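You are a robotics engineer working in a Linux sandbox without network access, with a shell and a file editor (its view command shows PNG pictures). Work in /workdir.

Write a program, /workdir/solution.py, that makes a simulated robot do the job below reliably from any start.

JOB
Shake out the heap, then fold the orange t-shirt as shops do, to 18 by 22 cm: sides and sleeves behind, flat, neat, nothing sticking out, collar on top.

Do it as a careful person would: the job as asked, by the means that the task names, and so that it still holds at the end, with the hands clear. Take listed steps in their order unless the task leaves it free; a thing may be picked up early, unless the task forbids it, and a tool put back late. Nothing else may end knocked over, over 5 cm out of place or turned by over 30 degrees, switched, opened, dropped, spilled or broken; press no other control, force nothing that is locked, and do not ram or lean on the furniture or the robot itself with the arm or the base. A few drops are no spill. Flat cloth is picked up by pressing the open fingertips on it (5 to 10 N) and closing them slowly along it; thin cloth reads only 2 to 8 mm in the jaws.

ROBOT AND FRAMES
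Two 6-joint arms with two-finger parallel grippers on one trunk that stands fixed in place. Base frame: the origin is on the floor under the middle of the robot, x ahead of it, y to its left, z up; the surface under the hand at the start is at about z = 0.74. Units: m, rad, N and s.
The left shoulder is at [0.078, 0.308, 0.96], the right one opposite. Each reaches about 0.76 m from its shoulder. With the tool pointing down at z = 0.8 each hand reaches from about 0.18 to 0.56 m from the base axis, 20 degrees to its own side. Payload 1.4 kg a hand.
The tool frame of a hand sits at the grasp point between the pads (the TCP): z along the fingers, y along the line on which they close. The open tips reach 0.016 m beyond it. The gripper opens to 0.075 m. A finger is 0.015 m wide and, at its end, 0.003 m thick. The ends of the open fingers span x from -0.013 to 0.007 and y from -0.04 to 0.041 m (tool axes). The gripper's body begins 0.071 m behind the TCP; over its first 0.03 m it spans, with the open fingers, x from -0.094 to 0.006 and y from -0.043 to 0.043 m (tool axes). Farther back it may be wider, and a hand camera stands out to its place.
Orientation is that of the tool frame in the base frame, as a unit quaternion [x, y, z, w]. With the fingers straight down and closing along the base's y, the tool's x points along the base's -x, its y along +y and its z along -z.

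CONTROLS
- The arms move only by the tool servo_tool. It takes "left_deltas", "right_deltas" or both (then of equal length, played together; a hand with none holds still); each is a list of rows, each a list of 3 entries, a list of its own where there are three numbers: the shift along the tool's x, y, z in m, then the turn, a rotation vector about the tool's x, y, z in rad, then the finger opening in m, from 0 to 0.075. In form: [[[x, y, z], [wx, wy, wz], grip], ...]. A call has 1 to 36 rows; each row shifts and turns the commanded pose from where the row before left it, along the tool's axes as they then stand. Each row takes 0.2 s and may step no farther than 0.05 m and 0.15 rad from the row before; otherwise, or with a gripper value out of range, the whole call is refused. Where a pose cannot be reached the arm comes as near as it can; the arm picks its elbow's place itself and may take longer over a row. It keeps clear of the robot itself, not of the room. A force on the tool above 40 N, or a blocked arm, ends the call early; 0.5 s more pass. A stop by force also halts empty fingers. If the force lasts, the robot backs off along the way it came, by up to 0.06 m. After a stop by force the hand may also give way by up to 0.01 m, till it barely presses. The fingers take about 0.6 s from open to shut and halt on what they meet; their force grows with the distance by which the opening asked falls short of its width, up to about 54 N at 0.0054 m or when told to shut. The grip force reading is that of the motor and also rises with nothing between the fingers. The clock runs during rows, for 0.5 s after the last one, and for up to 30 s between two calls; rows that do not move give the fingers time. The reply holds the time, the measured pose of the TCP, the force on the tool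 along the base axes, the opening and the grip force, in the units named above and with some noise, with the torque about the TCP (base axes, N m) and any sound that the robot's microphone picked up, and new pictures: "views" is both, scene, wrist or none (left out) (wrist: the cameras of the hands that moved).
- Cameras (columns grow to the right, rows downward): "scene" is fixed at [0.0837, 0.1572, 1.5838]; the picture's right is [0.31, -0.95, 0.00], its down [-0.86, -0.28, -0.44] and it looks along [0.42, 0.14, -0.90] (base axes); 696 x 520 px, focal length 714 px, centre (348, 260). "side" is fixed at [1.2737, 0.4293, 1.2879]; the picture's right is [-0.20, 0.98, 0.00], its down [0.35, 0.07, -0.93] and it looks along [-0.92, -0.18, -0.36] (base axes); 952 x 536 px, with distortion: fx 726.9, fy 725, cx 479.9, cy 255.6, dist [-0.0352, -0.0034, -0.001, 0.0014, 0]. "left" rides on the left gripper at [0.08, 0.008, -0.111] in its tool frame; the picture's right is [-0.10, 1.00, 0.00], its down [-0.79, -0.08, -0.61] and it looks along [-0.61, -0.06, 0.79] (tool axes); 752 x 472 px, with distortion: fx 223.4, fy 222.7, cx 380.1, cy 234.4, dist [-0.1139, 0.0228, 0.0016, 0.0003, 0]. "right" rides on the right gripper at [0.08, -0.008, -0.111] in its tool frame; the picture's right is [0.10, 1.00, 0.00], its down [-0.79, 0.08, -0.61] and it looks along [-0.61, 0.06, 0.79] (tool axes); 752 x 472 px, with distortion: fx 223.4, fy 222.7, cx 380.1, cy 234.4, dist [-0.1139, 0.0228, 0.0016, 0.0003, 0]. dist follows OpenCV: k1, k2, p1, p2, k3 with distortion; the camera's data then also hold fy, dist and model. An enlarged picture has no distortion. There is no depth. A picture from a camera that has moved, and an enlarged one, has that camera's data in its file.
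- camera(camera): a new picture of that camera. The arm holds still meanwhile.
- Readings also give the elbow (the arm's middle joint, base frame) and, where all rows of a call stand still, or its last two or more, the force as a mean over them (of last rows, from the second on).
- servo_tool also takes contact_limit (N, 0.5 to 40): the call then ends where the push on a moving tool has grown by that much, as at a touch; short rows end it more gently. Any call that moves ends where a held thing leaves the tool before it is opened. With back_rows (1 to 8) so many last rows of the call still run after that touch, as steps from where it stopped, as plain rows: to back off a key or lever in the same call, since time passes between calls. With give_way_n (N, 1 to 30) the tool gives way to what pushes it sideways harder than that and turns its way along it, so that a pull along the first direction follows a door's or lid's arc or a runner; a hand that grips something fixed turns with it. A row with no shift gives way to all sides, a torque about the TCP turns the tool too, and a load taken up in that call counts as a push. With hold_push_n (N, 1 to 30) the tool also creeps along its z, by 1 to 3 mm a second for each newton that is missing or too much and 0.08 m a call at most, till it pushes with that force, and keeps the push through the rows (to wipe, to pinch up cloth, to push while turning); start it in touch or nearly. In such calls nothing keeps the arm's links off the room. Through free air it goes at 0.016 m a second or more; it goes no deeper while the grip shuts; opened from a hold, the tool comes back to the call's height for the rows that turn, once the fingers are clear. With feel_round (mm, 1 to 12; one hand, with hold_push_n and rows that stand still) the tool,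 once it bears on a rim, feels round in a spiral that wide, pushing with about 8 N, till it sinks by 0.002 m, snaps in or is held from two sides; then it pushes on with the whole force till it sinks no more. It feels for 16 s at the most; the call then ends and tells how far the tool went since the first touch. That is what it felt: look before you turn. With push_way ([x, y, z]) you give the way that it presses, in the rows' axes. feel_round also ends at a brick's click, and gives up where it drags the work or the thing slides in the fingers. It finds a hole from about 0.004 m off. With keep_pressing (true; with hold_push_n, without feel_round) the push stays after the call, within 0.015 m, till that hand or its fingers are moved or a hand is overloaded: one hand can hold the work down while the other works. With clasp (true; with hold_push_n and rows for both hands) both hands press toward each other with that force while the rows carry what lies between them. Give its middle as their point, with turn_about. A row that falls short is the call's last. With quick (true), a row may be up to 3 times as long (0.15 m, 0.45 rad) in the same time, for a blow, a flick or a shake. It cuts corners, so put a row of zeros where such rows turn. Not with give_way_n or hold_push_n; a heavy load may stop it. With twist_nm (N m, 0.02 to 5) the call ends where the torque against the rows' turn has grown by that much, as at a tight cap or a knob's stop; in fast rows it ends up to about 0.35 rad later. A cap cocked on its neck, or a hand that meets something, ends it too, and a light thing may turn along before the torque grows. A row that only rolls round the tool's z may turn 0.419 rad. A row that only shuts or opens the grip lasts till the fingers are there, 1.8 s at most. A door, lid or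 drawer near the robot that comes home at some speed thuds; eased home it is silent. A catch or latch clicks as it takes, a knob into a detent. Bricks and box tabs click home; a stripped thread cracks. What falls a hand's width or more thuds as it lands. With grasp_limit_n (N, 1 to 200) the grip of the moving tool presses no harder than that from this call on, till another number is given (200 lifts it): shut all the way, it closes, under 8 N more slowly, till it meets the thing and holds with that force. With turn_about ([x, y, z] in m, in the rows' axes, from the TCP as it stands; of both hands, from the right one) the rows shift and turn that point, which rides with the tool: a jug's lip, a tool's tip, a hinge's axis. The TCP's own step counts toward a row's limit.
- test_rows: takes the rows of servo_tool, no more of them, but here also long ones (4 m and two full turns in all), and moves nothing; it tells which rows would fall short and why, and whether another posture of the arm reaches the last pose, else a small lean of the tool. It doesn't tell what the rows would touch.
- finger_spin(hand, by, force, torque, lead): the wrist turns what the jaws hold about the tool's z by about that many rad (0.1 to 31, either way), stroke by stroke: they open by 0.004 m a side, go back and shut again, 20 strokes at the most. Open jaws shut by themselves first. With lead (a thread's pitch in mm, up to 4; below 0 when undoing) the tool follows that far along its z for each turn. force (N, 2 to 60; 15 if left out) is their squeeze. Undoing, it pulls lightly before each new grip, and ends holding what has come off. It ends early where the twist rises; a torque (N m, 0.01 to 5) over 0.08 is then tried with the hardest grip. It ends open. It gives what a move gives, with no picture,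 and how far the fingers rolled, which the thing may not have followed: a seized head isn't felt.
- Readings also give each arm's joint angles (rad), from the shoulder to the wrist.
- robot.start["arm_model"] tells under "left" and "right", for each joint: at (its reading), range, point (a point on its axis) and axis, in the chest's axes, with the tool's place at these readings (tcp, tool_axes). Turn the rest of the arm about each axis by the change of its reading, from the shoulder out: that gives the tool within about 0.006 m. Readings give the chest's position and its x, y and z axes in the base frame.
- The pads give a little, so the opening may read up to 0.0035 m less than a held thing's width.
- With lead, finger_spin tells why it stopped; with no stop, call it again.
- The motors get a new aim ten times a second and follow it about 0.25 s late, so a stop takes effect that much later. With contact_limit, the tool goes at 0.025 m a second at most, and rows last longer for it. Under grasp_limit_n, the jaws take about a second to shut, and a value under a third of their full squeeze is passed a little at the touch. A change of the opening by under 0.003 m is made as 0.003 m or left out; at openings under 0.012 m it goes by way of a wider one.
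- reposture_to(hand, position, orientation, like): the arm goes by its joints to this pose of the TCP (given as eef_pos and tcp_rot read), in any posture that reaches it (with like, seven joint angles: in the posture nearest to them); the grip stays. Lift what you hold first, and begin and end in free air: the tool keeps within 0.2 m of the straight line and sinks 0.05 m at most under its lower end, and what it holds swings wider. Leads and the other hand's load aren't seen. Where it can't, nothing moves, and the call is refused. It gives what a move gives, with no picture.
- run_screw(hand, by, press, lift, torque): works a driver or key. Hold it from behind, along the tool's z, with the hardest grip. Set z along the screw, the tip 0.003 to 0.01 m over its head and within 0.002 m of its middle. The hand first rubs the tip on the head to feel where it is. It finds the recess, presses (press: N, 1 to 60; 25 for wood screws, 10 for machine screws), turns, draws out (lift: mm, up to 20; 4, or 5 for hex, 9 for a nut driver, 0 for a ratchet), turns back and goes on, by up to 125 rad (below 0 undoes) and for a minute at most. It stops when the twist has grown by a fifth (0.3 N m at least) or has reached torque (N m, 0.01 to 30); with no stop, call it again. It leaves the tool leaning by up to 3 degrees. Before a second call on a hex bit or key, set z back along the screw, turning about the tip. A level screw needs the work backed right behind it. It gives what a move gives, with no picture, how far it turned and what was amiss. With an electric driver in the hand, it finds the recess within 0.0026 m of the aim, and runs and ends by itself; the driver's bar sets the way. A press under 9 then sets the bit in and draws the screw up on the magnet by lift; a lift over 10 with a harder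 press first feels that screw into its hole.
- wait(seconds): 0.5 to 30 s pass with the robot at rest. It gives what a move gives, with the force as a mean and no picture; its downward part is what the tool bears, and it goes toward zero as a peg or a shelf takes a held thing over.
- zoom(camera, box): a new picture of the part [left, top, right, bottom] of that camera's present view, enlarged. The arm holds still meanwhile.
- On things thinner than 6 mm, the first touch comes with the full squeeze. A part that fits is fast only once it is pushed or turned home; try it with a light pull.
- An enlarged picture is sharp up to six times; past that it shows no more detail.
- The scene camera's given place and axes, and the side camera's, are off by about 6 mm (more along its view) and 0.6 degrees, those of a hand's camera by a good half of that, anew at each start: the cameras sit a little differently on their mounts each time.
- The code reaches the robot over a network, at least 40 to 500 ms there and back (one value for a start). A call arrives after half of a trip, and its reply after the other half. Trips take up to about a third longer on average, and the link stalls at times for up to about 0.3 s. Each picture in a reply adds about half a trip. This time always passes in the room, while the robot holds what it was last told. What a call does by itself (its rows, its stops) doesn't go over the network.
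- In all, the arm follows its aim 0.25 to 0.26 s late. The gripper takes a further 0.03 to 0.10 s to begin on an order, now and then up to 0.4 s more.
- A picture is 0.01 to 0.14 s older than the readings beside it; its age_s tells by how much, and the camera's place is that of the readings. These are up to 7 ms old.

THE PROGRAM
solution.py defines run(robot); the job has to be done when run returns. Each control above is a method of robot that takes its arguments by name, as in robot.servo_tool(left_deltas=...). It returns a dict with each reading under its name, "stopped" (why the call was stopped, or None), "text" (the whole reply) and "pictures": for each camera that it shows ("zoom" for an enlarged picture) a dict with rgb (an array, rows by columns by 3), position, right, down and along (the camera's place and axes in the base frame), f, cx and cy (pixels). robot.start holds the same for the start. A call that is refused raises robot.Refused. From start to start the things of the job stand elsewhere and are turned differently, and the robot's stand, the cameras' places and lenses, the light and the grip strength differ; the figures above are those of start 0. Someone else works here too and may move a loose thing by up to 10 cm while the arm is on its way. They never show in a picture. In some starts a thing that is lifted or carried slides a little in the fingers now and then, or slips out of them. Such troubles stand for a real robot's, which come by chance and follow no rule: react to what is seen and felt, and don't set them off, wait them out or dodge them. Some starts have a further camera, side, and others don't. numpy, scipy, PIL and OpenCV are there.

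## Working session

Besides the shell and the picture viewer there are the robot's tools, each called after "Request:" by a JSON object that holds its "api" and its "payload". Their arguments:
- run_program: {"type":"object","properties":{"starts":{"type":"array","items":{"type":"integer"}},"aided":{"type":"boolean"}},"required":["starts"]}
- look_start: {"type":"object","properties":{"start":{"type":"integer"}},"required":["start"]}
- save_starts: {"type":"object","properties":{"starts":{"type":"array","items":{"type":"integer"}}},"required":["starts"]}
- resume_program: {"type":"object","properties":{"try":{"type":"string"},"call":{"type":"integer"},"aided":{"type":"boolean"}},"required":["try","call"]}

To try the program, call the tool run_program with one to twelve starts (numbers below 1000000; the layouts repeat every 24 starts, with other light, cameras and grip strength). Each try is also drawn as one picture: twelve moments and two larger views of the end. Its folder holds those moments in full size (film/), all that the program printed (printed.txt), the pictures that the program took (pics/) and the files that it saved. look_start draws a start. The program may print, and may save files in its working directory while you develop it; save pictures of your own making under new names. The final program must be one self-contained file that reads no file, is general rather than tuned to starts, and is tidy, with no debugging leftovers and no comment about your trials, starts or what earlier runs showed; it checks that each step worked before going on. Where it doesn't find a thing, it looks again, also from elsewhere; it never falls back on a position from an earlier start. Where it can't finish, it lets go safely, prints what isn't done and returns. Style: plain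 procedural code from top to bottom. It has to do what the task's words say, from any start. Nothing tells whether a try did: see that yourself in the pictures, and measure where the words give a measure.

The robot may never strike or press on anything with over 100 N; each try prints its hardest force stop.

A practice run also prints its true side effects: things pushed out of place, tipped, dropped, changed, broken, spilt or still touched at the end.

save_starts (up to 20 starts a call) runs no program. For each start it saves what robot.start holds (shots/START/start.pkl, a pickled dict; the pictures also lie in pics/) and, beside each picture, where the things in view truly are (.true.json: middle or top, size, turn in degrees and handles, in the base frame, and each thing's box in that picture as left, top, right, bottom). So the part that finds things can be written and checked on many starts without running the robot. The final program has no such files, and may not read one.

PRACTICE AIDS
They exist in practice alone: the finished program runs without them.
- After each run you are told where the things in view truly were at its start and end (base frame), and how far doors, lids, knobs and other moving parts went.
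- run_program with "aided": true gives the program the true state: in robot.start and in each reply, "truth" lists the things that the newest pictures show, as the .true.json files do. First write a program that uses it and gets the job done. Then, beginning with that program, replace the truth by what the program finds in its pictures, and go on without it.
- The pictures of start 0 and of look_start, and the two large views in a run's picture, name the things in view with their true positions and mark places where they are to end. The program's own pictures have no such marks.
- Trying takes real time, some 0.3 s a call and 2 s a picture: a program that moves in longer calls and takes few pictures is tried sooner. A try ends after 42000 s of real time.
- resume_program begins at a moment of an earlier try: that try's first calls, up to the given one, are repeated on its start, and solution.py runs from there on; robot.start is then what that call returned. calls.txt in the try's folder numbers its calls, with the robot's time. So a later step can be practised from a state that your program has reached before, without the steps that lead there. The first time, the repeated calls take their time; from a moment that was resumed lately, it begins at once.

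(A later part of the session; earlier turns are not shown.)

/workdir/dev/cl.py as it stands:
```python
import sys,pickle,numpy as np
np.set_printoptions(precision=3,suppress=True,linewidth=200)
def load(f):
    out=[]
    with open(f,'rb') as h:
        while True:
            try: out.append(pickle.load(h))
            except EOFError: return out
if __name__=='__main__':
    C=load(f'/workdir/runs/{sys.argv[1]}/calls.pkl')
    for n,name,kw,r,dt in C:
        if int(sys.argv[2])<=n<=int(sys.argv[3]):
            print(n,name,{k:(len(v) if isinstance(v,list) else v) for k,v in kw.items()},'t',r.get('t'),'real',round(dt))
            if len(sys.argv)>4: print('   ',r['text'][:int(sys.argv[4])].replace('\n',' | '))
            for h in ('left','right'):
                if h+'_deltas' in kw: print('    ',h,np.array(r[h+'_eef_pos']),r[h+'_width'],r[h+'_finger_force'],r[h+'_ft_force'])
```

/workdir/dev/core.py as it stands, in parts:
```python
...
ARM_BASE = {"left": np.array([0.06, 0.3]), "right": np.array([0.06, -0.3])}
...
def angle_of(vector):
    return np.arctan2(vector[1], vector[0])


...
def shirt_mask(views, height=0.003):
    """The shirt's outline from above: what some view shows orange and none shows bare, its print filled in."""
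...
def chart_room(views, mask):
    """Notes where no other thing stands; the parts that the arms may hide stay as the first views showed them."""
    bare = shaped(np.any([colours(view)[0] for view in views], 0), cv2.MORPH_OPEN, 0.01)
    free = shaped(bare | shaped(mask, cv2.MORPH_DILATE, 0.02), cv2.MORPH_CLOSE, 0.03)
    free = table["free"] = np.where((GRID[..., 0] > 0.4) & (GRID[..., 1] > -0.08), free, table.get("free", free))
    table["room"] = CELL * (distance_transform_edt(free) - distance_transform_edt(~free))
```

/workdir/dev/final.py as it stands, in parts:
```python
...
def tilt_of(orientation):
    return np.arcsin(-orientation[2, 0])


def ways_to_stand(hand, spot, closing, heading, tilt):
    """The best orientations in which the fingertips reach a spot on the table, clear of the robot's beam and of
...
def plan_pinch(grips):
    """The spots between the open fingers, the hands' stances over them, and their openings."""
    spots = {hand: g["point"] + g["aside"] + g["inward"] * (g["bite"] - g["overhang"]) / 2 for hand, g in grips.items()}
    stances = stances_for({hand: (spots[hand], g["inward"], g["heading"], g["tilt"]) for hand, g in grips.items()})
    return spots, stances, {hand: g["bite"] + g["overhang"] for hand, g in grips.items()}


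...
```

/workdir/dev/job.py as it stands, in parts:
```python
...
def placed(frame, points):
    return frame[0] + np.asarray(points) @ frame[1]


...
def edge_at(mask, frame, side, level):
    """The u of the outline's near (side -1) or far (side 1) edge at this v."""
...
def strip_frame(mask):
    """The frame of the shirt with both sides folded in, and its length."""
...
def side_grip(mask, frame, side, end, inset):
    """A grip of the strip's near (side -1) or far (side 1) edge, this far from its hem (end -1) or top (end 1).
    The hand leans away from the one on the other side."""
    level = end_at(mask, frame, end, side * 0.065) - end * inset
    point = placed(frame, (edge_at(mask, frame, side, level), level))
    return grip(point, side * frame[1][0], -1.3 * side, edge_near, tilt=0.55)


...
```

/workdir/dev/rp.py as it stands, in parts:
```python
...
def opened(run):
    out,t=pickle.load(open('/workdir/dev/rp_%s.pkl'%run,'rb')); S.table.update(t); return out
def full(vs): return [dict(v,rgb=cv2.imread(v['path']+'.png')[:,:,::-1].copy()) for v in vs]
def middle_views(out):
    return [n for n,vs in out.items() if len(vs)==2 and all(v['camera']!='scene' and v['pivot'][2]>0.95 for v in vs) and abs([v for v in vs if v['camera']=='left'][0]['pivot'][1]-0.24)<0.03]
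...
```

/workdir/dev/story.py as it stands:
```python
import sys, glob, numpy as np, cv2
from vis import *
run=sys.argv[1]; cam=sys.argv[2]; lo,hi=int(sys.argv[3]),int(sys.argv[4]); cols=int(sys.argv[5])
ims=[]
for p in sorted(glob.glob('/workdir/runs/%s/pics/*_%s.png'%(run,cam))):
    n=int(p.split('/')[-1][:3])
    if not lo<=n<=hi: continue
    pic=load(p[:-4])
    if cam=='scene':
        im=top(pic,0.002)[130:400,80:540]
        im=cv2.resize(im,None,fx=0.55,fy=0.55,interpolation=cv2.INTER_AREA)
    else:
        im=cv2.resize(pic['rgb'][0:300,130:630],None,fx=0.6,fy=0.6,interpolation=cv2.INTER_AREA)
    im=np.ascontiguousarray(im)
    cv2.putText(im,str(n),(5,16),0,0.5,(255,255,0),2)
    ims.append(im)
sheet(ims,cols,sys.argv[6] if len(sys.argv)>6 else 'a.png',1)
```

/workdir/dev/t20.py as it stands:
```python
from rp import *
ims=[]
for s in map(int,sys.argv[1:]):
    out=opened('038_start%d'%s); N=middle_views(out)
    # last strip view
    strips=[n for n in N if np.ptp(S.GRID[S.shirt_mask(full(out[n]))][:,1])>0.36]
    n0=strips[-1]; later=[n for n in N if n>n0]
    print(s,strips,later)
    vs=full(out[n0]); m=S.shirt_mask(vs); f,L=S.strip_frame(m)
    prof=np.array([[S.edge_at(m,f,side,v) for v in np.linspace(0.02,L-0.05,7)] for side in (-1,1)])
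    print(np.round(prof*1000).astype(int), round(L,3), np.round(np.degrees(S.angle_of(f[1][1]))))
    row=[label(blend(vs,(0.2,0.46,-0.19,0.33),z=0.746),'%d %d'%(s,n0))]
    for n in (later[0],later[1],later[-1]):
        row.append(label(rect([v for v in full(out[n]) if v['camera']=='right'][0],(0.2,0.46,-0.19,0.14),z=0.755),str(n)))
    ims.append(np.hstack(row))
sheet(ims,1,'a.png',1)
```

View /workdir/view/a.png

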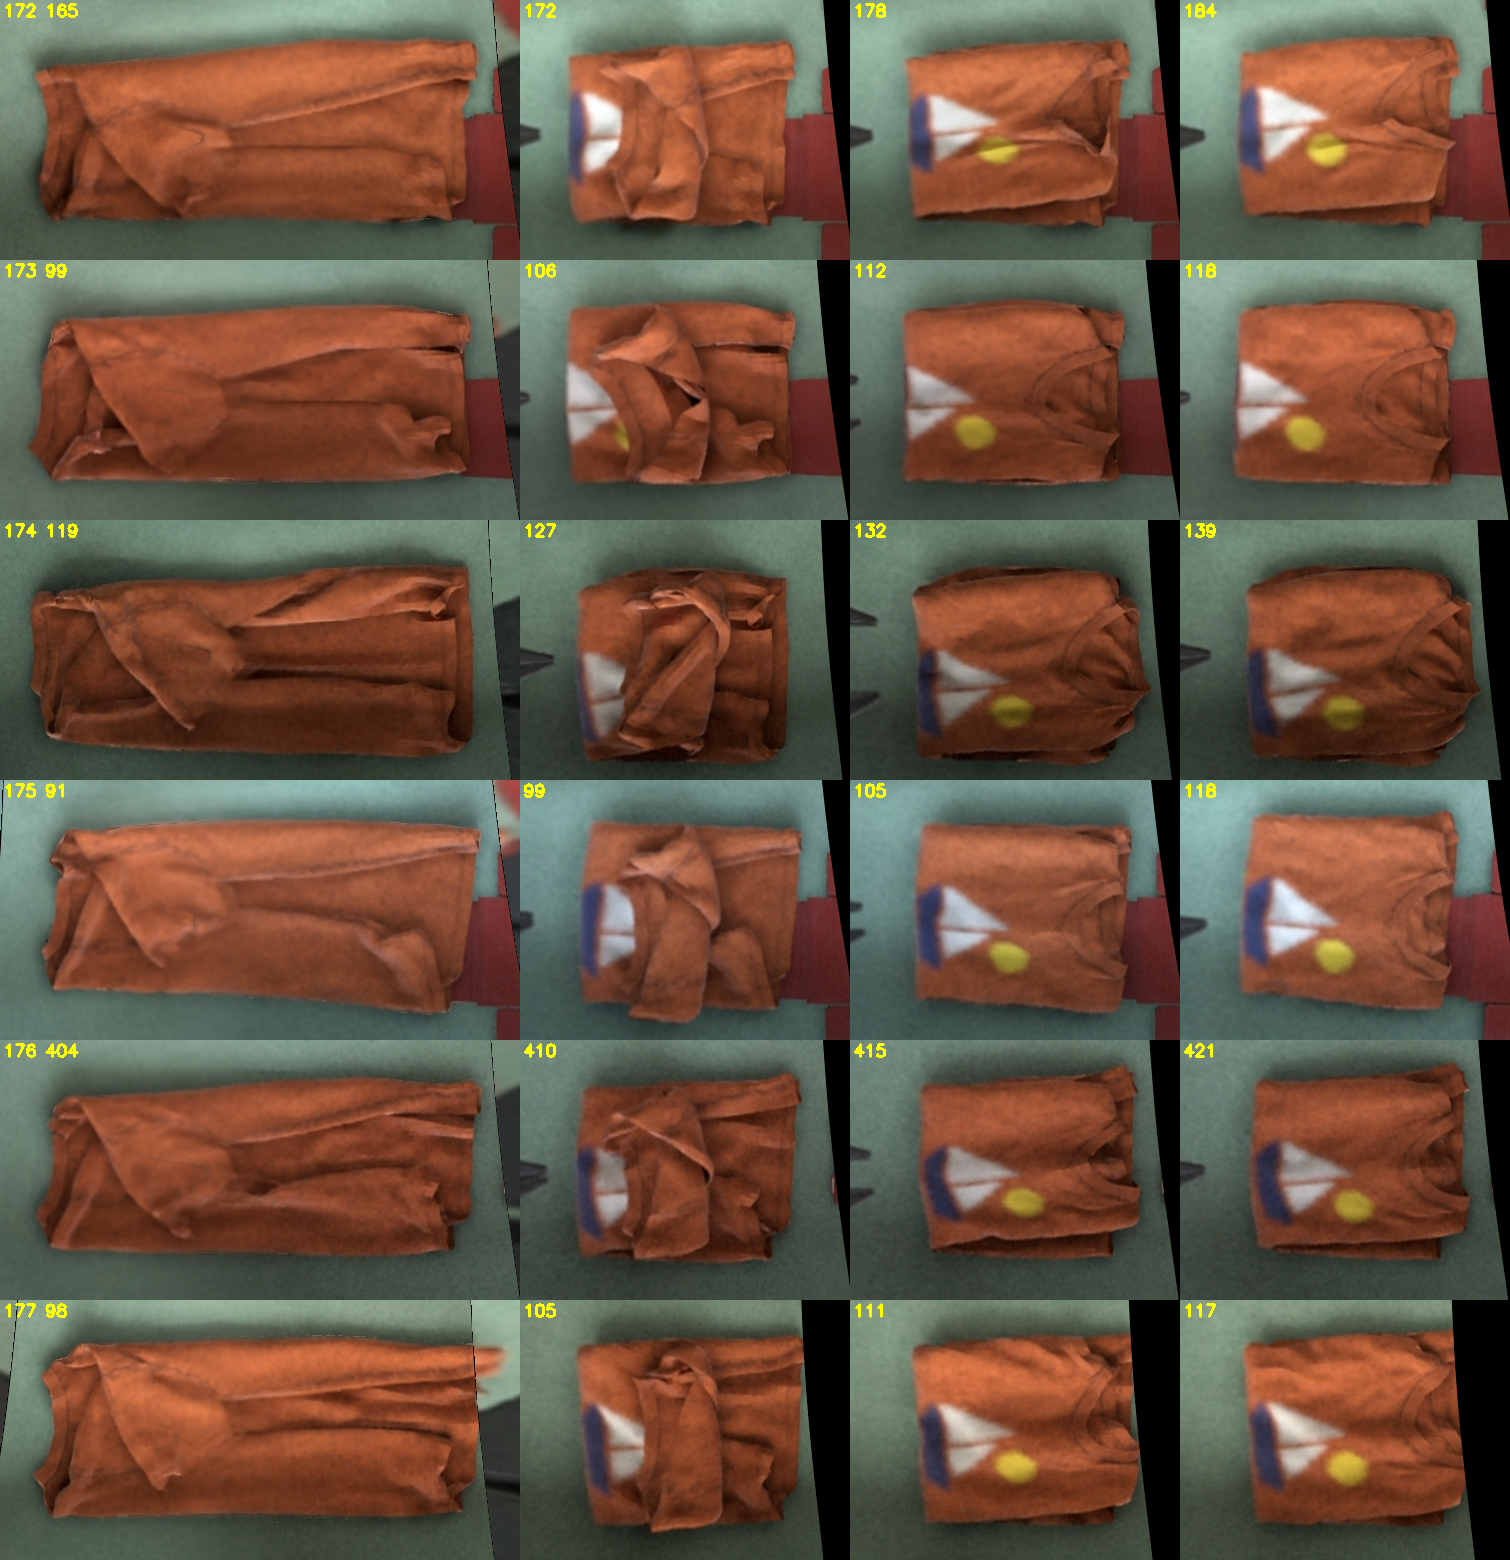

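```bash
cd /workdir/dev; python t20.py 178 179 180 181 182 183
```

```text
178 [98] [106, 112, 113, 118]
[[-81 -88 -86 -83 -78 -76 -75]
 [ 83  88  88  87  83  78  74]] 0.427 91.0
179 [99] [106, 112, 113, 118]
[[-85 -86 -87 -87 -86 -83 -81]
 [ 75  86  89  85  82  82  81]] 0.416 92.0
180 [97] [104, 110, 111, 116]
[[-80 -87 -88 -88 -85 -85 -84]
 [ 88  87  87  86  84  83  82]] 0.425 89.0
181 [94] [103, 104, 110, 111, 116]
[[-84 -87 -85 -81 -78 -78 -77]
 [ 85  86  85  84  81  78  74]] 0.42 87.0
182 [211, 217] [223, 229, 230, 235]
[[-93 -89 -86 -84 -82 -81 -79]
 [ 89  91  93  90  88  84  77]] 0.412 90.0
183 [97, 103] [110, 116, 117, 122]
[[-88 -83 -76 -71 -70 -76 -70]
 [ 86  87  88  87  82  75  64]] 0.409 89.0
```

View /workdir/view/a.png

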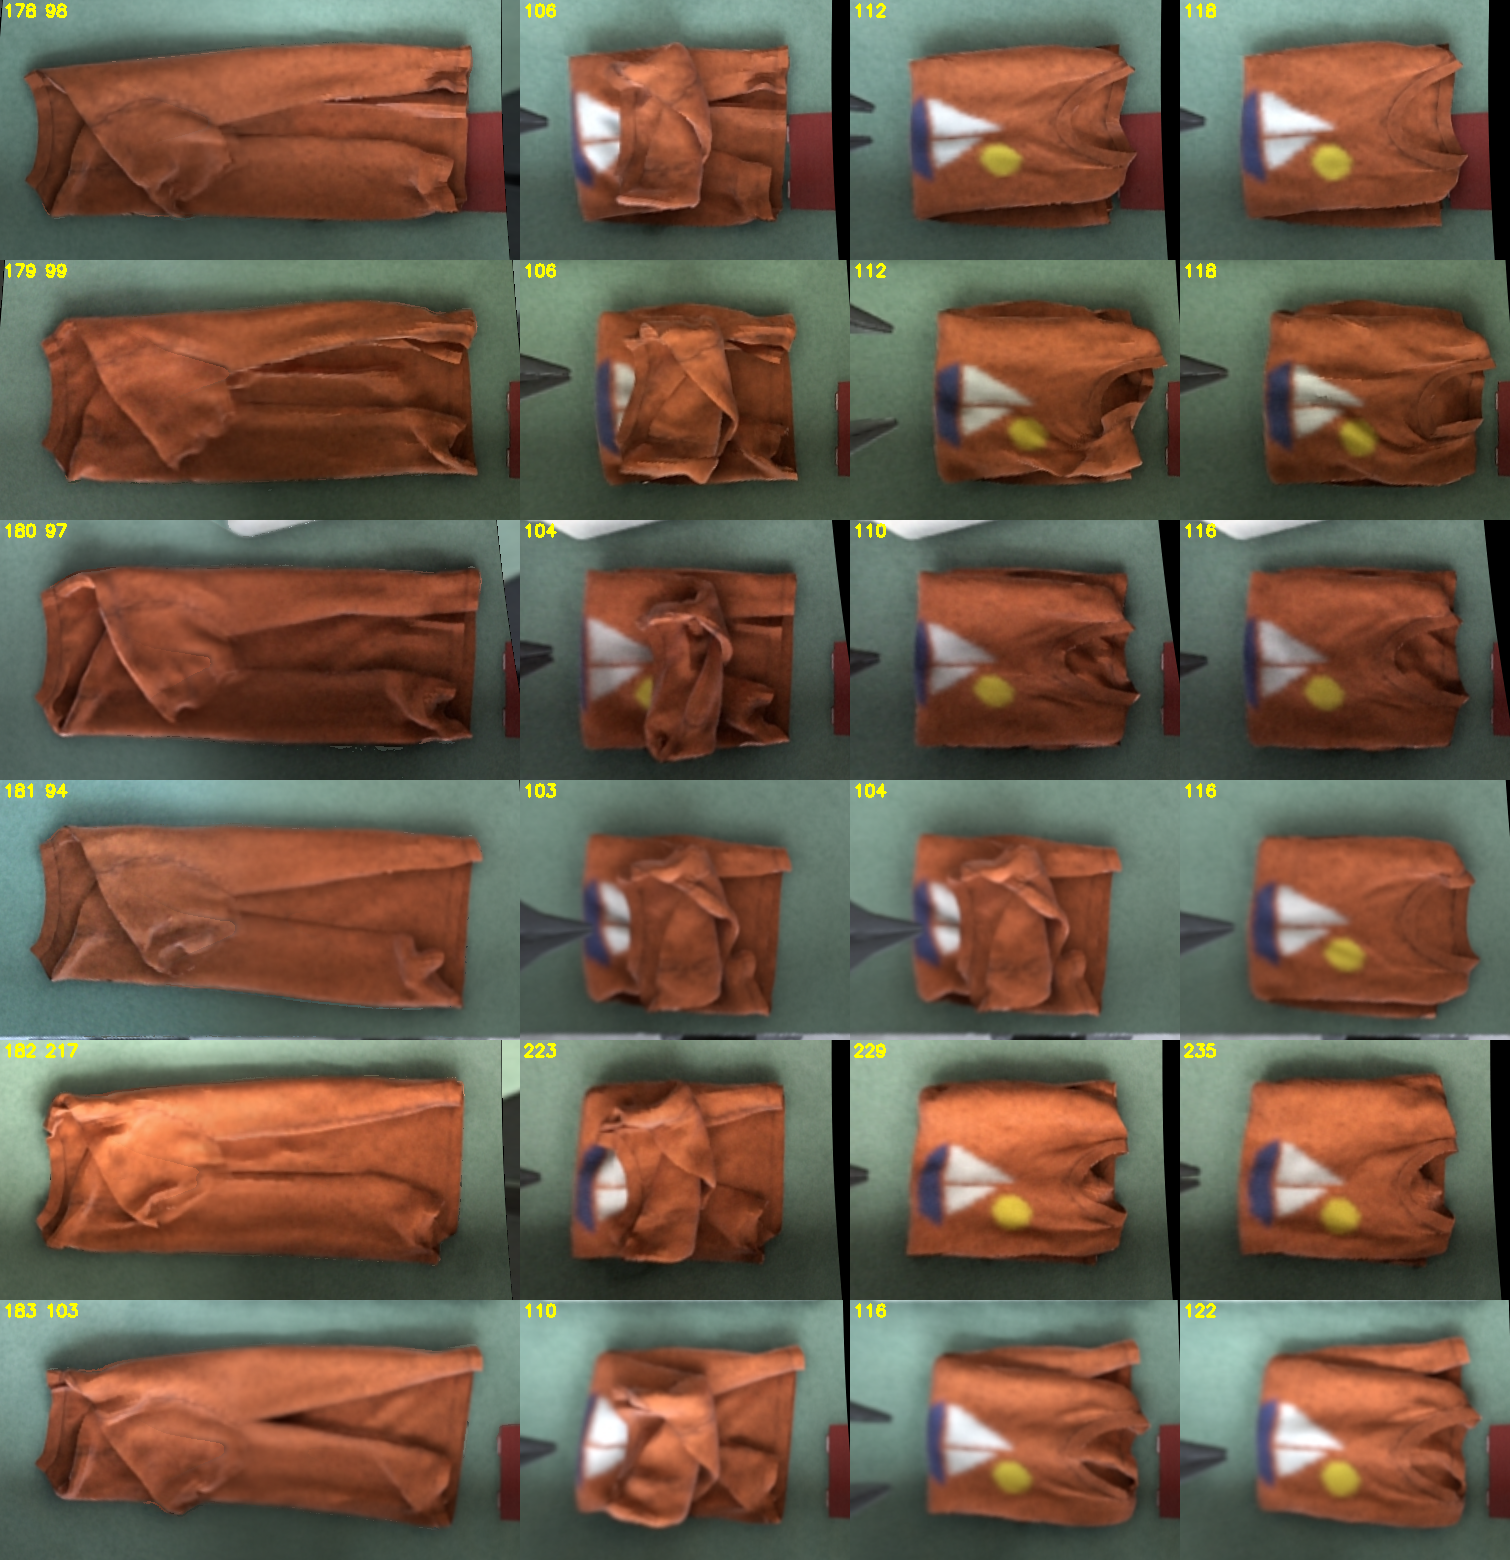

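```bash
cd /workdir/dev; cat > t21.py <<'EOF'
from rp import *
out=opened('038_start182')
for a,b,c in ((82,83,85),(91,92,94),(100,101,103)):
    vs=full(out[a]+out[b]); m=S.shirt_mask(vs); S.chart_room(vs,m); f,L=S.strip_frame(m)
    near=S.placed(f,(-S.HALF_WIDTH,0))
    print('frame',f[0].round(3),np.degrees(S.angle_of(f[1][1])).round(),L,'reach',np.linalg.norm(near-S.ARM_BASE['right']))
    g={'left':S.side_grip(m,f,1,-1,0.02),'right':S.side_grip(m,f,-1,-1,0.02)}
    for stage in 0,1:
        for h in g:
            w=g[h]; spot=w['point']+w['inward']*(w['bite']-w['overhang'])/2
            ways=S.ways_to_stand(h,spot,w['inward'],w['heading'],w['tilt'])
            print('  ',stage,h,w['point'].round(3),len(ways),[ (round(x[0],2),round(S.tilt_of(x[1]),2)) for x in ways[:3]])
        try: S.plan_pinch(g); print('   ok')
        except S.Setback as e: print('   ',e)
        if stage==0:
            V={v['camera']:v for v in full(out[c])}
            for h,w in g.items():
                try: w['point']=w['find'](S.shirt_mask([V[h]]),w['point'],w['outward'])
                except S.Setback as e: print('   find',h,e)
            print('   agreed',[V[h]['agreed'] for h in g])
EOF
python t21.py; ls ../runs/038_start176/pics | grep png | awk -F_ '$1>=255 && $1<=302' | tr '\n' ' '; awk '$2>505 && $2<625' ../runs/038_start176/calls.txt | tr '\n' ';'; python story.py 038_start176 left 255 302 5 a.png
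```

```text
frame [0.304 0.184] 88.0 0.4187715497915372 reach 0.5103991931642651
   0 left [0.402 0.202] 60 [(np.float64(0.15), np.float64(0.52)), (np.float64(0.17), np.float64(0.6)), (np.float64(0.23), np.float64(0.44))]
   0 right [0.212 0.205] 5 [(np.float64(3.97), np.float64(0.6)), (np.float64(4.43), np.float64(-0.44)), (np.float64(4.51), np.float64(-0.52))]
   ok
   agreed [np.float64(64.0), np.float64(11.0)]
   1 left [0.398 0.203] 60 [(np.float64(0.15), np.float64(0.52)), (np.float64(0.17), np.float64(0.6)), (np.float64(0.23), np.float64(0.44))]
   1 right [0.206 0.205] 2 [(np.float64(4.51), np.float64(-0.52)), (np.float64(4.83), np.float64(-0.52))]
    the hands can't reach the cloth
frame [0.304 0.184] 88.0 0.41880759777327364 reach 0.5102984706054415
   0 left [0.402 0.201] 60 [(np.float64(0.15), np.float64(0.52)), (np.float64(0.17), np.float64(0.6)), (np.float64(0.23), np.float64(0.44))]
   0 right [0.212 0.205] 5 [(np.float64(3.97), np.float64(0.6)), (np.float64(4.43), np.float64(-0.44)), (np.float64(4.51), np.float64(-0.52))]
   ok
   agreed [np.float64(67.0), np.float64(10.0)]
   1 left [0.398 0.201] 60 [(np.float64(0.15), np.float64(0.52)), (np.float64(0.17), np.float64(0.6)), (np.float64(0.23), np.float64(0.44))]
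   1 right [0.204 0.205] 3 [(np.float64(4.51), np.float64(-0.52)), (np.float64(4.83), np.float64(-0.52)), (np.float64(5.16), np.float64(-0.52))]
    the hands can't reach the cloth
frame [0.304 0.184] 88.0 0.41874479705140044 reach 0.5103881003883186
   0 left [0.403 0.201] 60 [(np.float64(0.15), np.float64(0.52)), (np.float64(0.17), np.float64(0.6)), (np.float64(0.23), np.float64(0.44))]
   0 right [0.212 0.205] 5 [(np.float64(3.97), np.float64(0.6)), (np.float64(4.43), np.float64(-0.44)), (np.float64(4.51), np.float64(-0.52))]
   ok
   agreed [np.float64(68.0), np.float64(9.0)]
   1 left [0.398 0.201] 60 [(np.float64(0.15), np.float64(0.52)), (np.float64(0.17), np.float64(0.6)), (np.float64(0.23), np.float64(0.44))]
   1 right [0.204 0.205] 3 [(np.float64(4.51), np.float64(-0.52)), (np.float64(4.83), np.float64(-0.52)), (np.float64(5.16), np.float64(-0.52))]
    the hands can't reach the cloth
262_left.png 262_scene.png 263_left.png 272_left.png 272_right.png 272_scene.png 274_left.png 283_left.png 283_right.png 283_scene.png 291_right.png 291_scene.png 292_right.png 301_right.png 301_scene.png 302_right.png 229 507.6 s servo_tool;230 509.7 s servo_tool;231 510.6 s servo_tool;232 514.2 s servo_tool;233 515.4 s servo_tool;234 517.4 s servo_tool;235 520.5 s servo_tool;236 524.3 s servo_tool;237 525.1 s servo_tool;238 525.9 s servo_tool;239 526.6 s servo_tool;240 527.4 s servo_tool;241 529.4 s servo_tool;242 530.4 s servo_tool;243 533.2 s servo_tool;244 535.1 s servo_tool;245 537.7 s servo_tool;246 541.0 s servo_tool;247 546.3 s servo_tool;248 547.1 s servo_tool;249 548.0 s servo_tool;250 548.8 s servo_tool;251 549.5 s servo_tool;252 551.5 s servo_tool;253 552.5 s servo_tool;254 555.3 s servo_tool;255 557.0 s servo_tool;256 558.0 s servo_tool;257 560.7 s servo_tool;258 563.9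 s servo_tool;259 566.0 s servo_tool;260 567.0 s servo_tool;261 570.6 s servo_tool;262 572.3 s servo_tool;263 574.6 s servo_tool;264 582.2 s servo_tool;265 583.7 s servo_tool;266 585.3 s servo_tool;267 588.4 s servo_tool;268 591.8 s servo_tool;269 593.9 s servo_tool;270 594.9 s servo_tool;271 598.5 s servo_tool;272 600.2 s servo_tool;273 602.5 s servo_tool;274 605.6 s servo_tool;275 608.8 s servo_tool;276 609.5 s servo_tool;277 610.3 s servo_tool;278 611.4 s servo_tool;279 612.1 s servo_tool;280 614.2 s servo_tool;281 615.2 s servo_tool;282 617.9 s servo_tool;283 619.7 s servo_tool;284 621.5 s servo_tool;285 624.5 s servo_tool;
```

View /workdir/view/a.png

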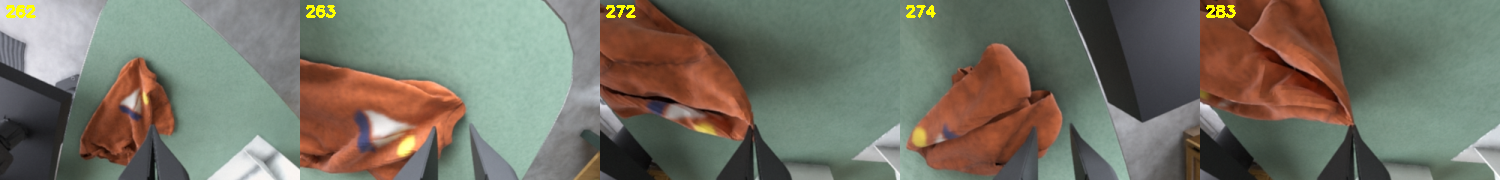

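```bash
cd /workdir/dev; cat > t22.py <<'EOF'
import glob, numpy as np
from cl import load
for run in sorted(glob.glob('/workdir/runs/03[234]_start*')):
    try: C=load(run+'/calls.pkl')
    except Exception as e: continue
    g={'left':0.075,'right':0.075}; pinched={'left':False,'right':False}; E={'left':[],'right':[]}; H=[]
    for n,name,kw,r,dt in C:
        for h in g:
            if h+'_deltas' in kw:
                g[h]=kw[h+'_deltas'][-1][2]
                if max(x[2] for x in kw[h+'_deltas'])>0: pinched[h]='grasp_limit_n' in kw
            if g[h]==0:
                (H if pinched[h] else E[h]).append((r[h+'_width'],r[h+'_finger_force'],n))
    s=run[-12:]
    for h in E:
        e=np.array(E[h]); s+=' | %s empty w med %.4f max %.4f n>6: %d/%d'%(h[0],np.median(e[:,0]),e[:,0].max(),(e[:,0]>0.0006).sum(),len(e))+' '+str([(w,f,int(n)) for w,f,n in e[e[:,0]>0.0006].tolist()][:3])
    H=np.array(H); print(s,'| held w min %.4f f min %.1f'%(H[:,0].min(),H[:,1].min()))
EOF
python t22.py
```

```text
032_start124 | l empty w med 0.0000 max 0.0005 n>6: 0/28 [] | r empty w med 0.0000 max 0.0101 n>6: 1/40 [(0.0101, 0.0, 96)] | held w min 0.0019 f min 40.7
032_start125 | l empty w med 0.0000 max 0.0009 n>6: 6/32 [(0.0009, 0.2, 50), (0.0009, 0.2, 51), (0.0008, 0.2, 124)] | r empty w med 0.0000 max 0.0048 n>6: 1/53 [(0.0048, 0.1, 176)] | held w min 0.0018 f min 40.2
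032_start126 | l empty w med 0.0000 max 0.0000 n>6: 0/23 [] | r empty w med 0.0000 max 0.0140 n>6: 1/31 [(0.014, 0.1, 92)] | held w min 0.0016 f min 47.4
032_start127 | l empty w med 0.0000 max 0.0008 n>6: 3/32 [(0.0008, 0.0, 179), (0.0008, 0.1, 180), (0.0008, 0.0, 181)] | r empty w med 0.0000 max 0.0008 n>6: 9/65 [(0.0008, 0.1, 87), (0.0008, 0.0, 88), (0.0008, 0.0, 89)] | held w min 0.0019 f min 46.4
032_start128 | l empty w med 0.0000 max 0.0000 n>6: 0/20 [] | r empty w med 0.0000 max 0.0070 n>6: 1/28 [(0.007, 0.0, 82)] | held w min 0.0019 f min 41.6
032_start129 | l empty w med 0.0000 max 0.0000 n>6: 0/20 [] | r empty w med 0.0000 max 0.0000 n>6: 0/24 [] | held w min 0.0018 f min 49.4
032_start130 | l empty w med 0.0000 max 0.0043 n>6: 1/23 [(0.0043, 0.0, 84)] | r empty w med 0.0000 max 0.0142 n>6: 1/35 [(0.0142, 0.1, 95)] | held w min 0.0013 f min 43.4
032_start131 | l empty w med 0.0000 max 0.0000 n>6: 0/24 [] | r empty w med 0.0000 max 0.0066 n>6: 1/36 [(0.0066, 0.0, 96)] | held w min 0.0018 f min 51.8
032_start132 | l empty w med 0.0000 max 0.0004 n>6: 0/22 [] | r empty w med 0.0000 max 0.0011 n>6: 3/26 [(0.0011, 0.1, 49), (0.0011, 0.1, 50), (0.0007, 0.1, 80)] | held w min 0.0014 f min 52.3
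032_start133 | l empty w med 0.0000 max 0.0000 n>6: 0/22 [] | r empty w med 0.0000 max 0.0089 n>6: 1/30 [(0.0089, 0.0, 88)] | held w min 0.0017 f min 50.9
032_start134 | l empty w med 0.0000 max 0.0010 n>6: 2/17 [(0.001, 0.0, 122), (0.001, 0.0, 123)] | r empty w med 0.0000 max 0.0053 n>6: 1/30 [(0.0053, 0.0, 57)] | held w min 0.0018 f min 42.8
032_start135 | l empty w med 0.0000 max 0.0000 n>6: 0/23 [] | r empty w med 0.0000 max 0.0141 n>6: 1/31 [(0.0141, 0.0, 88)] | held w min 0.0018 f min 44.8
033_start136 | l empty w med 0.0000 max 0.0000 n>6: 0/22 [] | r empty w med 0.0000 max 0.0006 n>6: 0/56 [] | held w min 0.0017 f min 42.5
033_start137 | l empty w med 0.0000 max 0.0000 n>6: 0/22 [] | r empty w med 0.0000 max 0.0087 n>6: 1/26 [(0.0087, 0.0, 84)] | held w min 0.0020 f min 47.3
033_start138 | l empty w med 0.0000 max 0.0011 n>6: 6/31 [(0.0008, 0.1, 91), (0.0008, 0.0, 92), (0.0008, 0.1, 105)] | r empty w med 0.0000 max 0.0000 n>6: 0/58 [] | held w min 0.0019 f min 40.6
033_start139 | l empty w med 0.0000 max 0.0009 n>6: 2/22 [(0.0009, 0.0, 59), (0.0009, 0.0, 60)] | r empty w med 0.0000 max 0.0009 n>6: 2/26 [(0.0009, 0.0, 49), (0.0009, 0.0, 50)] | held w min 0.0018 f min 41.3
033_start140 | l empty w med 0.0000 max 0.0007 n>6: 2/21 [(0.0007, 0.0, 71), (0.0007, 0.1, 72)] | r empty w med 0.0000 max 0.0010 n>6: 1/29 [(0.001, 0.0, 82)] | held w min 0.0018 f min 43.1
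033_start141 | l empty w med 0.0000 max 0.0000 n>6: 0/23 [] | r empty w med 0.0000 max 0.0072 n>6: 2/35 [(0.0022, 0.0, 57), (0.0072, 0.1, 88)] | held w min 0.0016 f min 56.1
033_start142 | l empty w med 0.0000 max 0.0001 n>6: 0/26 [] | r empty w med 0.0001 max 0.0008 n>6: 2/30 [(0.0008, 0.0, 49), (0.0008, 0.0, 50)] | held w min 0.0022 f min 42.2
033_start143 | l empty w med 0.0000 max 0.0000 n>6: 0/28 [] | r empty w med 0.0000 max 0.0000 n>6: 0/55 [] | held w min 0.0021 f min 40.1
033_start148 | l empty w med 0.0000 max 0.0006 n>6: 0/28 [] | r empty w med 0.0000 max 0.0222 n>6: 1/53 [(0.0222, 0.1, 145)] | held w min 0.0016 f min 40.8
033_start149 | l empty w med 0.0005 max 0.0010 n>6: 10/23 [(0.0008, 0.1, 38), (0.0008, 0.0, 39), (0.0008, 0.1, 48)] | r empty w med 0.0000 max 0.0070 n>6: 1/35 [(0.007, 0.1, 93)] | held w min 0.0018 f min 40.2
033_start151 | l empty w med 0.0000 max 0.0000 n>6: 0/20 [] | r empty w med 0.0000 max 0.0003 n>6: 0/24 [] | held w min 0.0018 f min 55.3
033_start158 | l empty w med 0.0000 max 0.0011 n>6: 8/22 [(0.0008, 0.0, 37), (0.0008, 0.1, 38), (0.0011, 0.2, 78)] | r empty w med 0.0008 max 0.0076 n>6: 14/26 [(0.0008, 0.0, 57), (0.0008, 0.0, 58), (0.0008, 0.0, 59)] | held w min 0.0023 f min 42.2
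034_start160 | l empty w med 0.0000 max 0.0008 n>6: 2/22 [(0.0008, 0.1, 50), (0.0008, 0.1, 51)] | r empty w med 0.0000 max 0.0068 n>6: 2/30 [(0.0008, 0.1, 85), (0.0068, 0.1, 90)] | held w min 0.0018 f min 42.9
034_start161 | l empty w med 0.0000 max 0.0000 n>6: 0/22 [] | r empty w med 0.0000 max 0.0000 n>6: 0/26 [] | held w min 0.0020 f min 47.1
034_start162 | l empty w med 0.0000 max 0.0007 n>6: 3/22 [(0.0007, 0.2, 71), (0.0007, 0.1, 72), (0.0007, 0.1, 73)] | r empty w med 0.0000 max 0.0007 n>6: 1/30 [(0.0007, 0.0, 89)] | held w min 0.0017 f min 44.1
034_start163 | l empty w med 0.0000 max 0.0006 n>6: 0/22 [] | r empty w med 0.0000 max 0.0000 n>6: 0/30 [] | held w min 0.0015 f min 43.9
034_start164 | l empty w med 0.0000 max 0.0007 n>6: 2/26 [(0.0007, 0.0, 77), (0.0007, 0.1, 78)] | r empty w med 0.0000 max 0.0072 n>6: 3/38 [(0.001, 0.1, 67), (0.001, 0.1, 68), (0.0072, 0.1, 107)] | held w min 0.0019 f min 41.1
034_start165 | l empty w med 0.0000 max 0.0007 n>6: 2/24 [(0.0007, 0.1, 52), (0.0007, 0.0, 53)] | r empty w med 0.0006 max 0.0189 n>6: 16/32 [(0.0007, 0.0, 72), (0.0007, 0.0, 73), (0.0007, 0.0, 74)] | held w min 0.0019 f min 40.9
034_start166 | l empty w med 0.0000 max 0.0000 n>6: 0/22 [] | r empty w med 0.0002 max 0.0139 n>6: 3/26 [(0.0007, 0.1, 38), (0.0007, 0.0, 39), (0.0139, 0.2, 85)] | held w min 0.0019 f min 40.0
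034_start167 | l empty w med 0.0000 max 0.0007 n>6: 6/22 [(0.0007, 0.1, 83), (0.0007, 0.0, 84), (0.0007, 0.1, 85)] | r empty w med 0.0000 max 0.0069 n>6: 1/34 [(0.0069, 0.1, 88)] | held w min 0.0016 f min 53.5
034_start168 | l empty w med 0.0000 max 0.0011 n>6: 2/23 [(0.0011, 0.1, 77), (0.0011, 0.1, 78)] | r empty w med 0.0000 max 0.0092 n>6: 8/35 [(0.0007, 0.1, 72), (0.0007, 0.0, 73), (0.0007, 0.1, 74)] | held w min 0.0019 f min 45.2
034_start169 | l empty w med 0.0000 max 0.0008 n>6: 2/36 [(0.0008, 0.0, 93), (0.0008, 0.1, 94)] | r empty w med 0.0000 max 0.0008 n>6: 8/59 [(0.0008, 0.0, 66), (0.0008, 0.0, 67), (0.0008, 0.1, 68)] | held w min 0.0016 f min 42.7
034_start170 | l empty w med 0.0000 max 0.0003 n>6: 0/22 [] | r empty w med 0.0000 max 0.0141 n>6: 2/30 [(0.0018, 0.1, 84), (0.0141, 0.0, 89)] | held w min 0.0018 f min 40.1
034_start171 | l empty w med 0.0000 max 0.0008 n>6: 2/22 [(0.0008, 0.0, 56), (0.0008, 0.1, 57)] | r empty w med 0.0002 max 0.0004 n>6: 0/34 [] | held w min 0.0020 f min 51.8
```

```bash
cd /workdir/dev; grep -h END ../runs/034_start160/log.txt; python - <<'EOF'
import glob,numpy as np,cv2
from cl import load
for run in sorted(glob.glob('/workdir/runs/034_start*'))+sorted(glob.glob('/workdir/runs/03[567]_start*')):
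    try: C=load(run+'/calls.pkl')
    except Exception: continue
    T=[c[3]['truth'][0] for c in C if c[3].get('truth')]
    if not T: continue
    t=T[-1]
    if run.endswith('034_start160'): print(t)
    e=[l for l in open(run+'/log.txt') if 'END' in l]
    c=np.array(t['corners'])[:,:2]
    print(run[-12:],e[-1].split('END')[1][:24] if e else '',t.get('size'),np.round(sorted(cv2.minAreaRect(c.astype(np.float32))[1]),3),t['top_z'])
EOF
cat > t23.py <<'EOF'
from rp import *
out=opened('038_start182')
for y in (0.10,0.14,0.18,0.2,0.22,0.24):
    row=[]
    for x in np.arange(0.2,0.25,0.005):
        w=S.ways_to_stand('right',np.array([x+0.0095,y]),np.array([1.,0.0]),1.3,0.55)
        row.append('%.2f/%d'%(w[0][0],len(w)) if w else '-')
    print(y,row)
for s in range(172,184):
    out=opened('038_start%d'%s); N=middle_views(out)
    for n,vs in out.items():
        if len(vs)==3 and n-1 in out and n+2 in out and len(out[n+2])==2 and n+1 not in out:
            V=full(out[n-1]+vs); m=S.shirt_mask(V)
            try: f,L=S.strip_frame(m)
            except S.Setback: continue
            print(s,n,f[0].round(3),S.side_grip(m,f,-1,-1,0.02)['point'].round(3),np.round([S.edge_at(m,f,1,v)-S.edge_at(m,f,-1,v) for v in (0.03,0.1,0.2,L-0.1,L-0.05)],3))
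EOF
python t23.py
```

```text
[90 t205.9] END [0.181 0.22 ] 0.9485 True v 0.0093 0.2216 open 0.26 top 0.791 [ 0.343 -0.116  0.752  0.271 -0.109  0.746  0.367 -0.028  0.756  0.256 -0.03   0.751  0.334 -0.122  0.748] [[0.405, 0.066, 0.751], [0.236, 0.089, 0.754], [0.22, -0.11, 0.752], [0.394, -0.127, 0.752]]
{'name': 'orange t-shirt', 'centre': [0.32, -0.012, 0.753], 'corners': [[0.405, 0.066, 0.751], [0.236, 0.089, 0.754], [0.22, -0.11, 0.752], [0.394, -0.127, 0.752]], 'top_z': 0.791, 'own_corners': [[0.343, -0.116, 0.752], [0.271, -0.109, 0.746], [0.367, -0.028, 0.756], [0.256, -0.03, 0.751]], 'lies_open': 0.26, 'neck': [0.334, -0.122, 0.748]}
034_start160  [0.181 0.22 ] 0.9485 Tr None [0.175 0.203] 0.791
034_start161  [0.19  0.224] 0.9501 Tr None [0.187 0.201] 0.78
034_start162  [0.176 0.216] 0.9701 Tr None [0.176 0.198] 0.784
034_start163  [0.186 0.218] 0.9693 Tr None [0.177 0.213] 0.776
034_start164  [0.19  0.219] 0.9387 Tr None [0.178 0.205] 0.783
034_start165  [0.18  0.227] 0.9374 Tr None [0.173 0.196] 0.788
034_start166  [0.18  0.223] 0.9348 Tr None [0.18  0.203] 0.787
034_start167  [0.182 0.227] 0.9247 Tr None [0.168 0.196] 0.793
034_start168  [0.19  0.218] 0.9735 Tr None [0.19 0.2 ] 0.778
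034_start169  [0.193 0.221] 0.9403 Tr None [0.188 0.197] 0.778
034_start170  [0.19  0.224] 0.9583 Tr None [0.192 0.205] 0.78
034_start171  [0.183 0.218] 0.9566 Tr None [0.176 0.193] 0.777
035_start160  [0.182 0.218] open 0.26 None [0.178 0.202] 0.786
036_start160  [0.182 0.221] open 0.26 None [0.178 0.204] 0.782
037_start160  [0.183 0.22 ] 0.9522 Tr None [0.18  0.203] 0.776
0.1 ['4.17/8', '3.84/10', '3.84/15', '1.43/22', '0.14/48', '0.14/60', '0.14/60', '0.14/60', '0.14/60', '0.14/60']
0.14 ['4.17/7', '4.17/7', '3.98/12', '3.56/16', '0.14/33', '0.14/56', '0.14/60', '0.14/60', '0.14/60', '0.14/60']
0.18 ['4.17/4', '4.17/5', '3.98/7', '3.56/12', '0.14/21', '0.14/40', '0.14/55', '0.14/60', '0.14/60', '0.14/60']
0.2 ['4.49/3', '4.17/3', '3.98/5', '3.56/7', '0.14/15', '0.14/30', '0.14/45', '0.14/54', '0.14/56', '0.14/60']
0.22 ['4.49/2', '4.49/2', '4.49/2', '4.17/3', '0.14/10', '0.14/22', '0.14/33', '0.14/38', '0.14/39', '0.14/40']
0.24 ['4.49/1', '4.49/1', '4.49/1', '4.49/1', '0.14/4', '0.14/14', '0.14/19', '0.14/22', '0.14/22', '0.14/24']
172 159 [0.326 0.238] [0.248 0.271] [0.15  0.165 0.165 0.158 0.152]
173 92 [0.327 0.231] [0.252 0.254] [0.162 0.169 0.17  0.162 0.16 ]
175 78 [0.318 0.236] [0.228 0.261] [0.182 0.18  0.172 0.166 0.166]
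176 76 [0.317 0.132] [0.228 0.17 ] [0.18  0.176 0.166 0.158 0.152]
176 398 [0.313 0.128] [0.232 0.169] [0.153 0.17  0.17  0.158 0.155]
177 91 [0.305 0.132] [0.23  0.172] [0.153 0.168 0.173 0.171 0.17 ]
178 91 [0.337 0.164] [0.256 0.184] [0.158 0.17  0.164 0.152 0.15 ]
179 92 [0.337 0.198] [0.262 0.214] [0.144 0.166 0.17  0.162 0.158]
180 90 [0.339 0.158] [0.264 0.176] [0.142 0.162 0.176 0.17  0.17 ]
181 87 [0.336 0.134] [0.248 0.153] [0.182 0.172 0.162 0.16  0.156]
182 83 [0.304 0.184] [0.212 0.205] [0.193 0.182 0.165 0.161 0.158]
182 92 [0.304 0.184] [0.212 0.205] [0.191 0.18  0.165 0.161 0.158]
182 101 [0.304 0.184] [0.212 0.205] [0.192 0.18  0.165 0.161 0.158]
182 205 [0.314 0.12 ] [0.224 0.147] [0.187 0.178 0.168 0.162 0.16 ]
183 90 [0.323 0.17 ] [0.234 0.194] [0.174 0.164 0.153 0.151 0.142]
```

```bash
cd /workdir/dev; python story.py 038_start183 scene 20 999 6 a.png; python story.py 038_start174 scene 20 999 6 b.png;  python story.py 038_start175 scene 20 999 6 c.png; python - <<'EOF'
import cv2,numpy as np
ims=[cv2.imread('/workdir/view/%s.png'%n) for n in 'abc']
W=max(i.shape[1] for i in ims)
cv2.imwrite('/workdir/view/a.png',np.vstack([np.pad(i,((0,6),(0,W-i.shape[1]),(0,0))) for i in ims]))
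EOF
```

```text
(no output)
```

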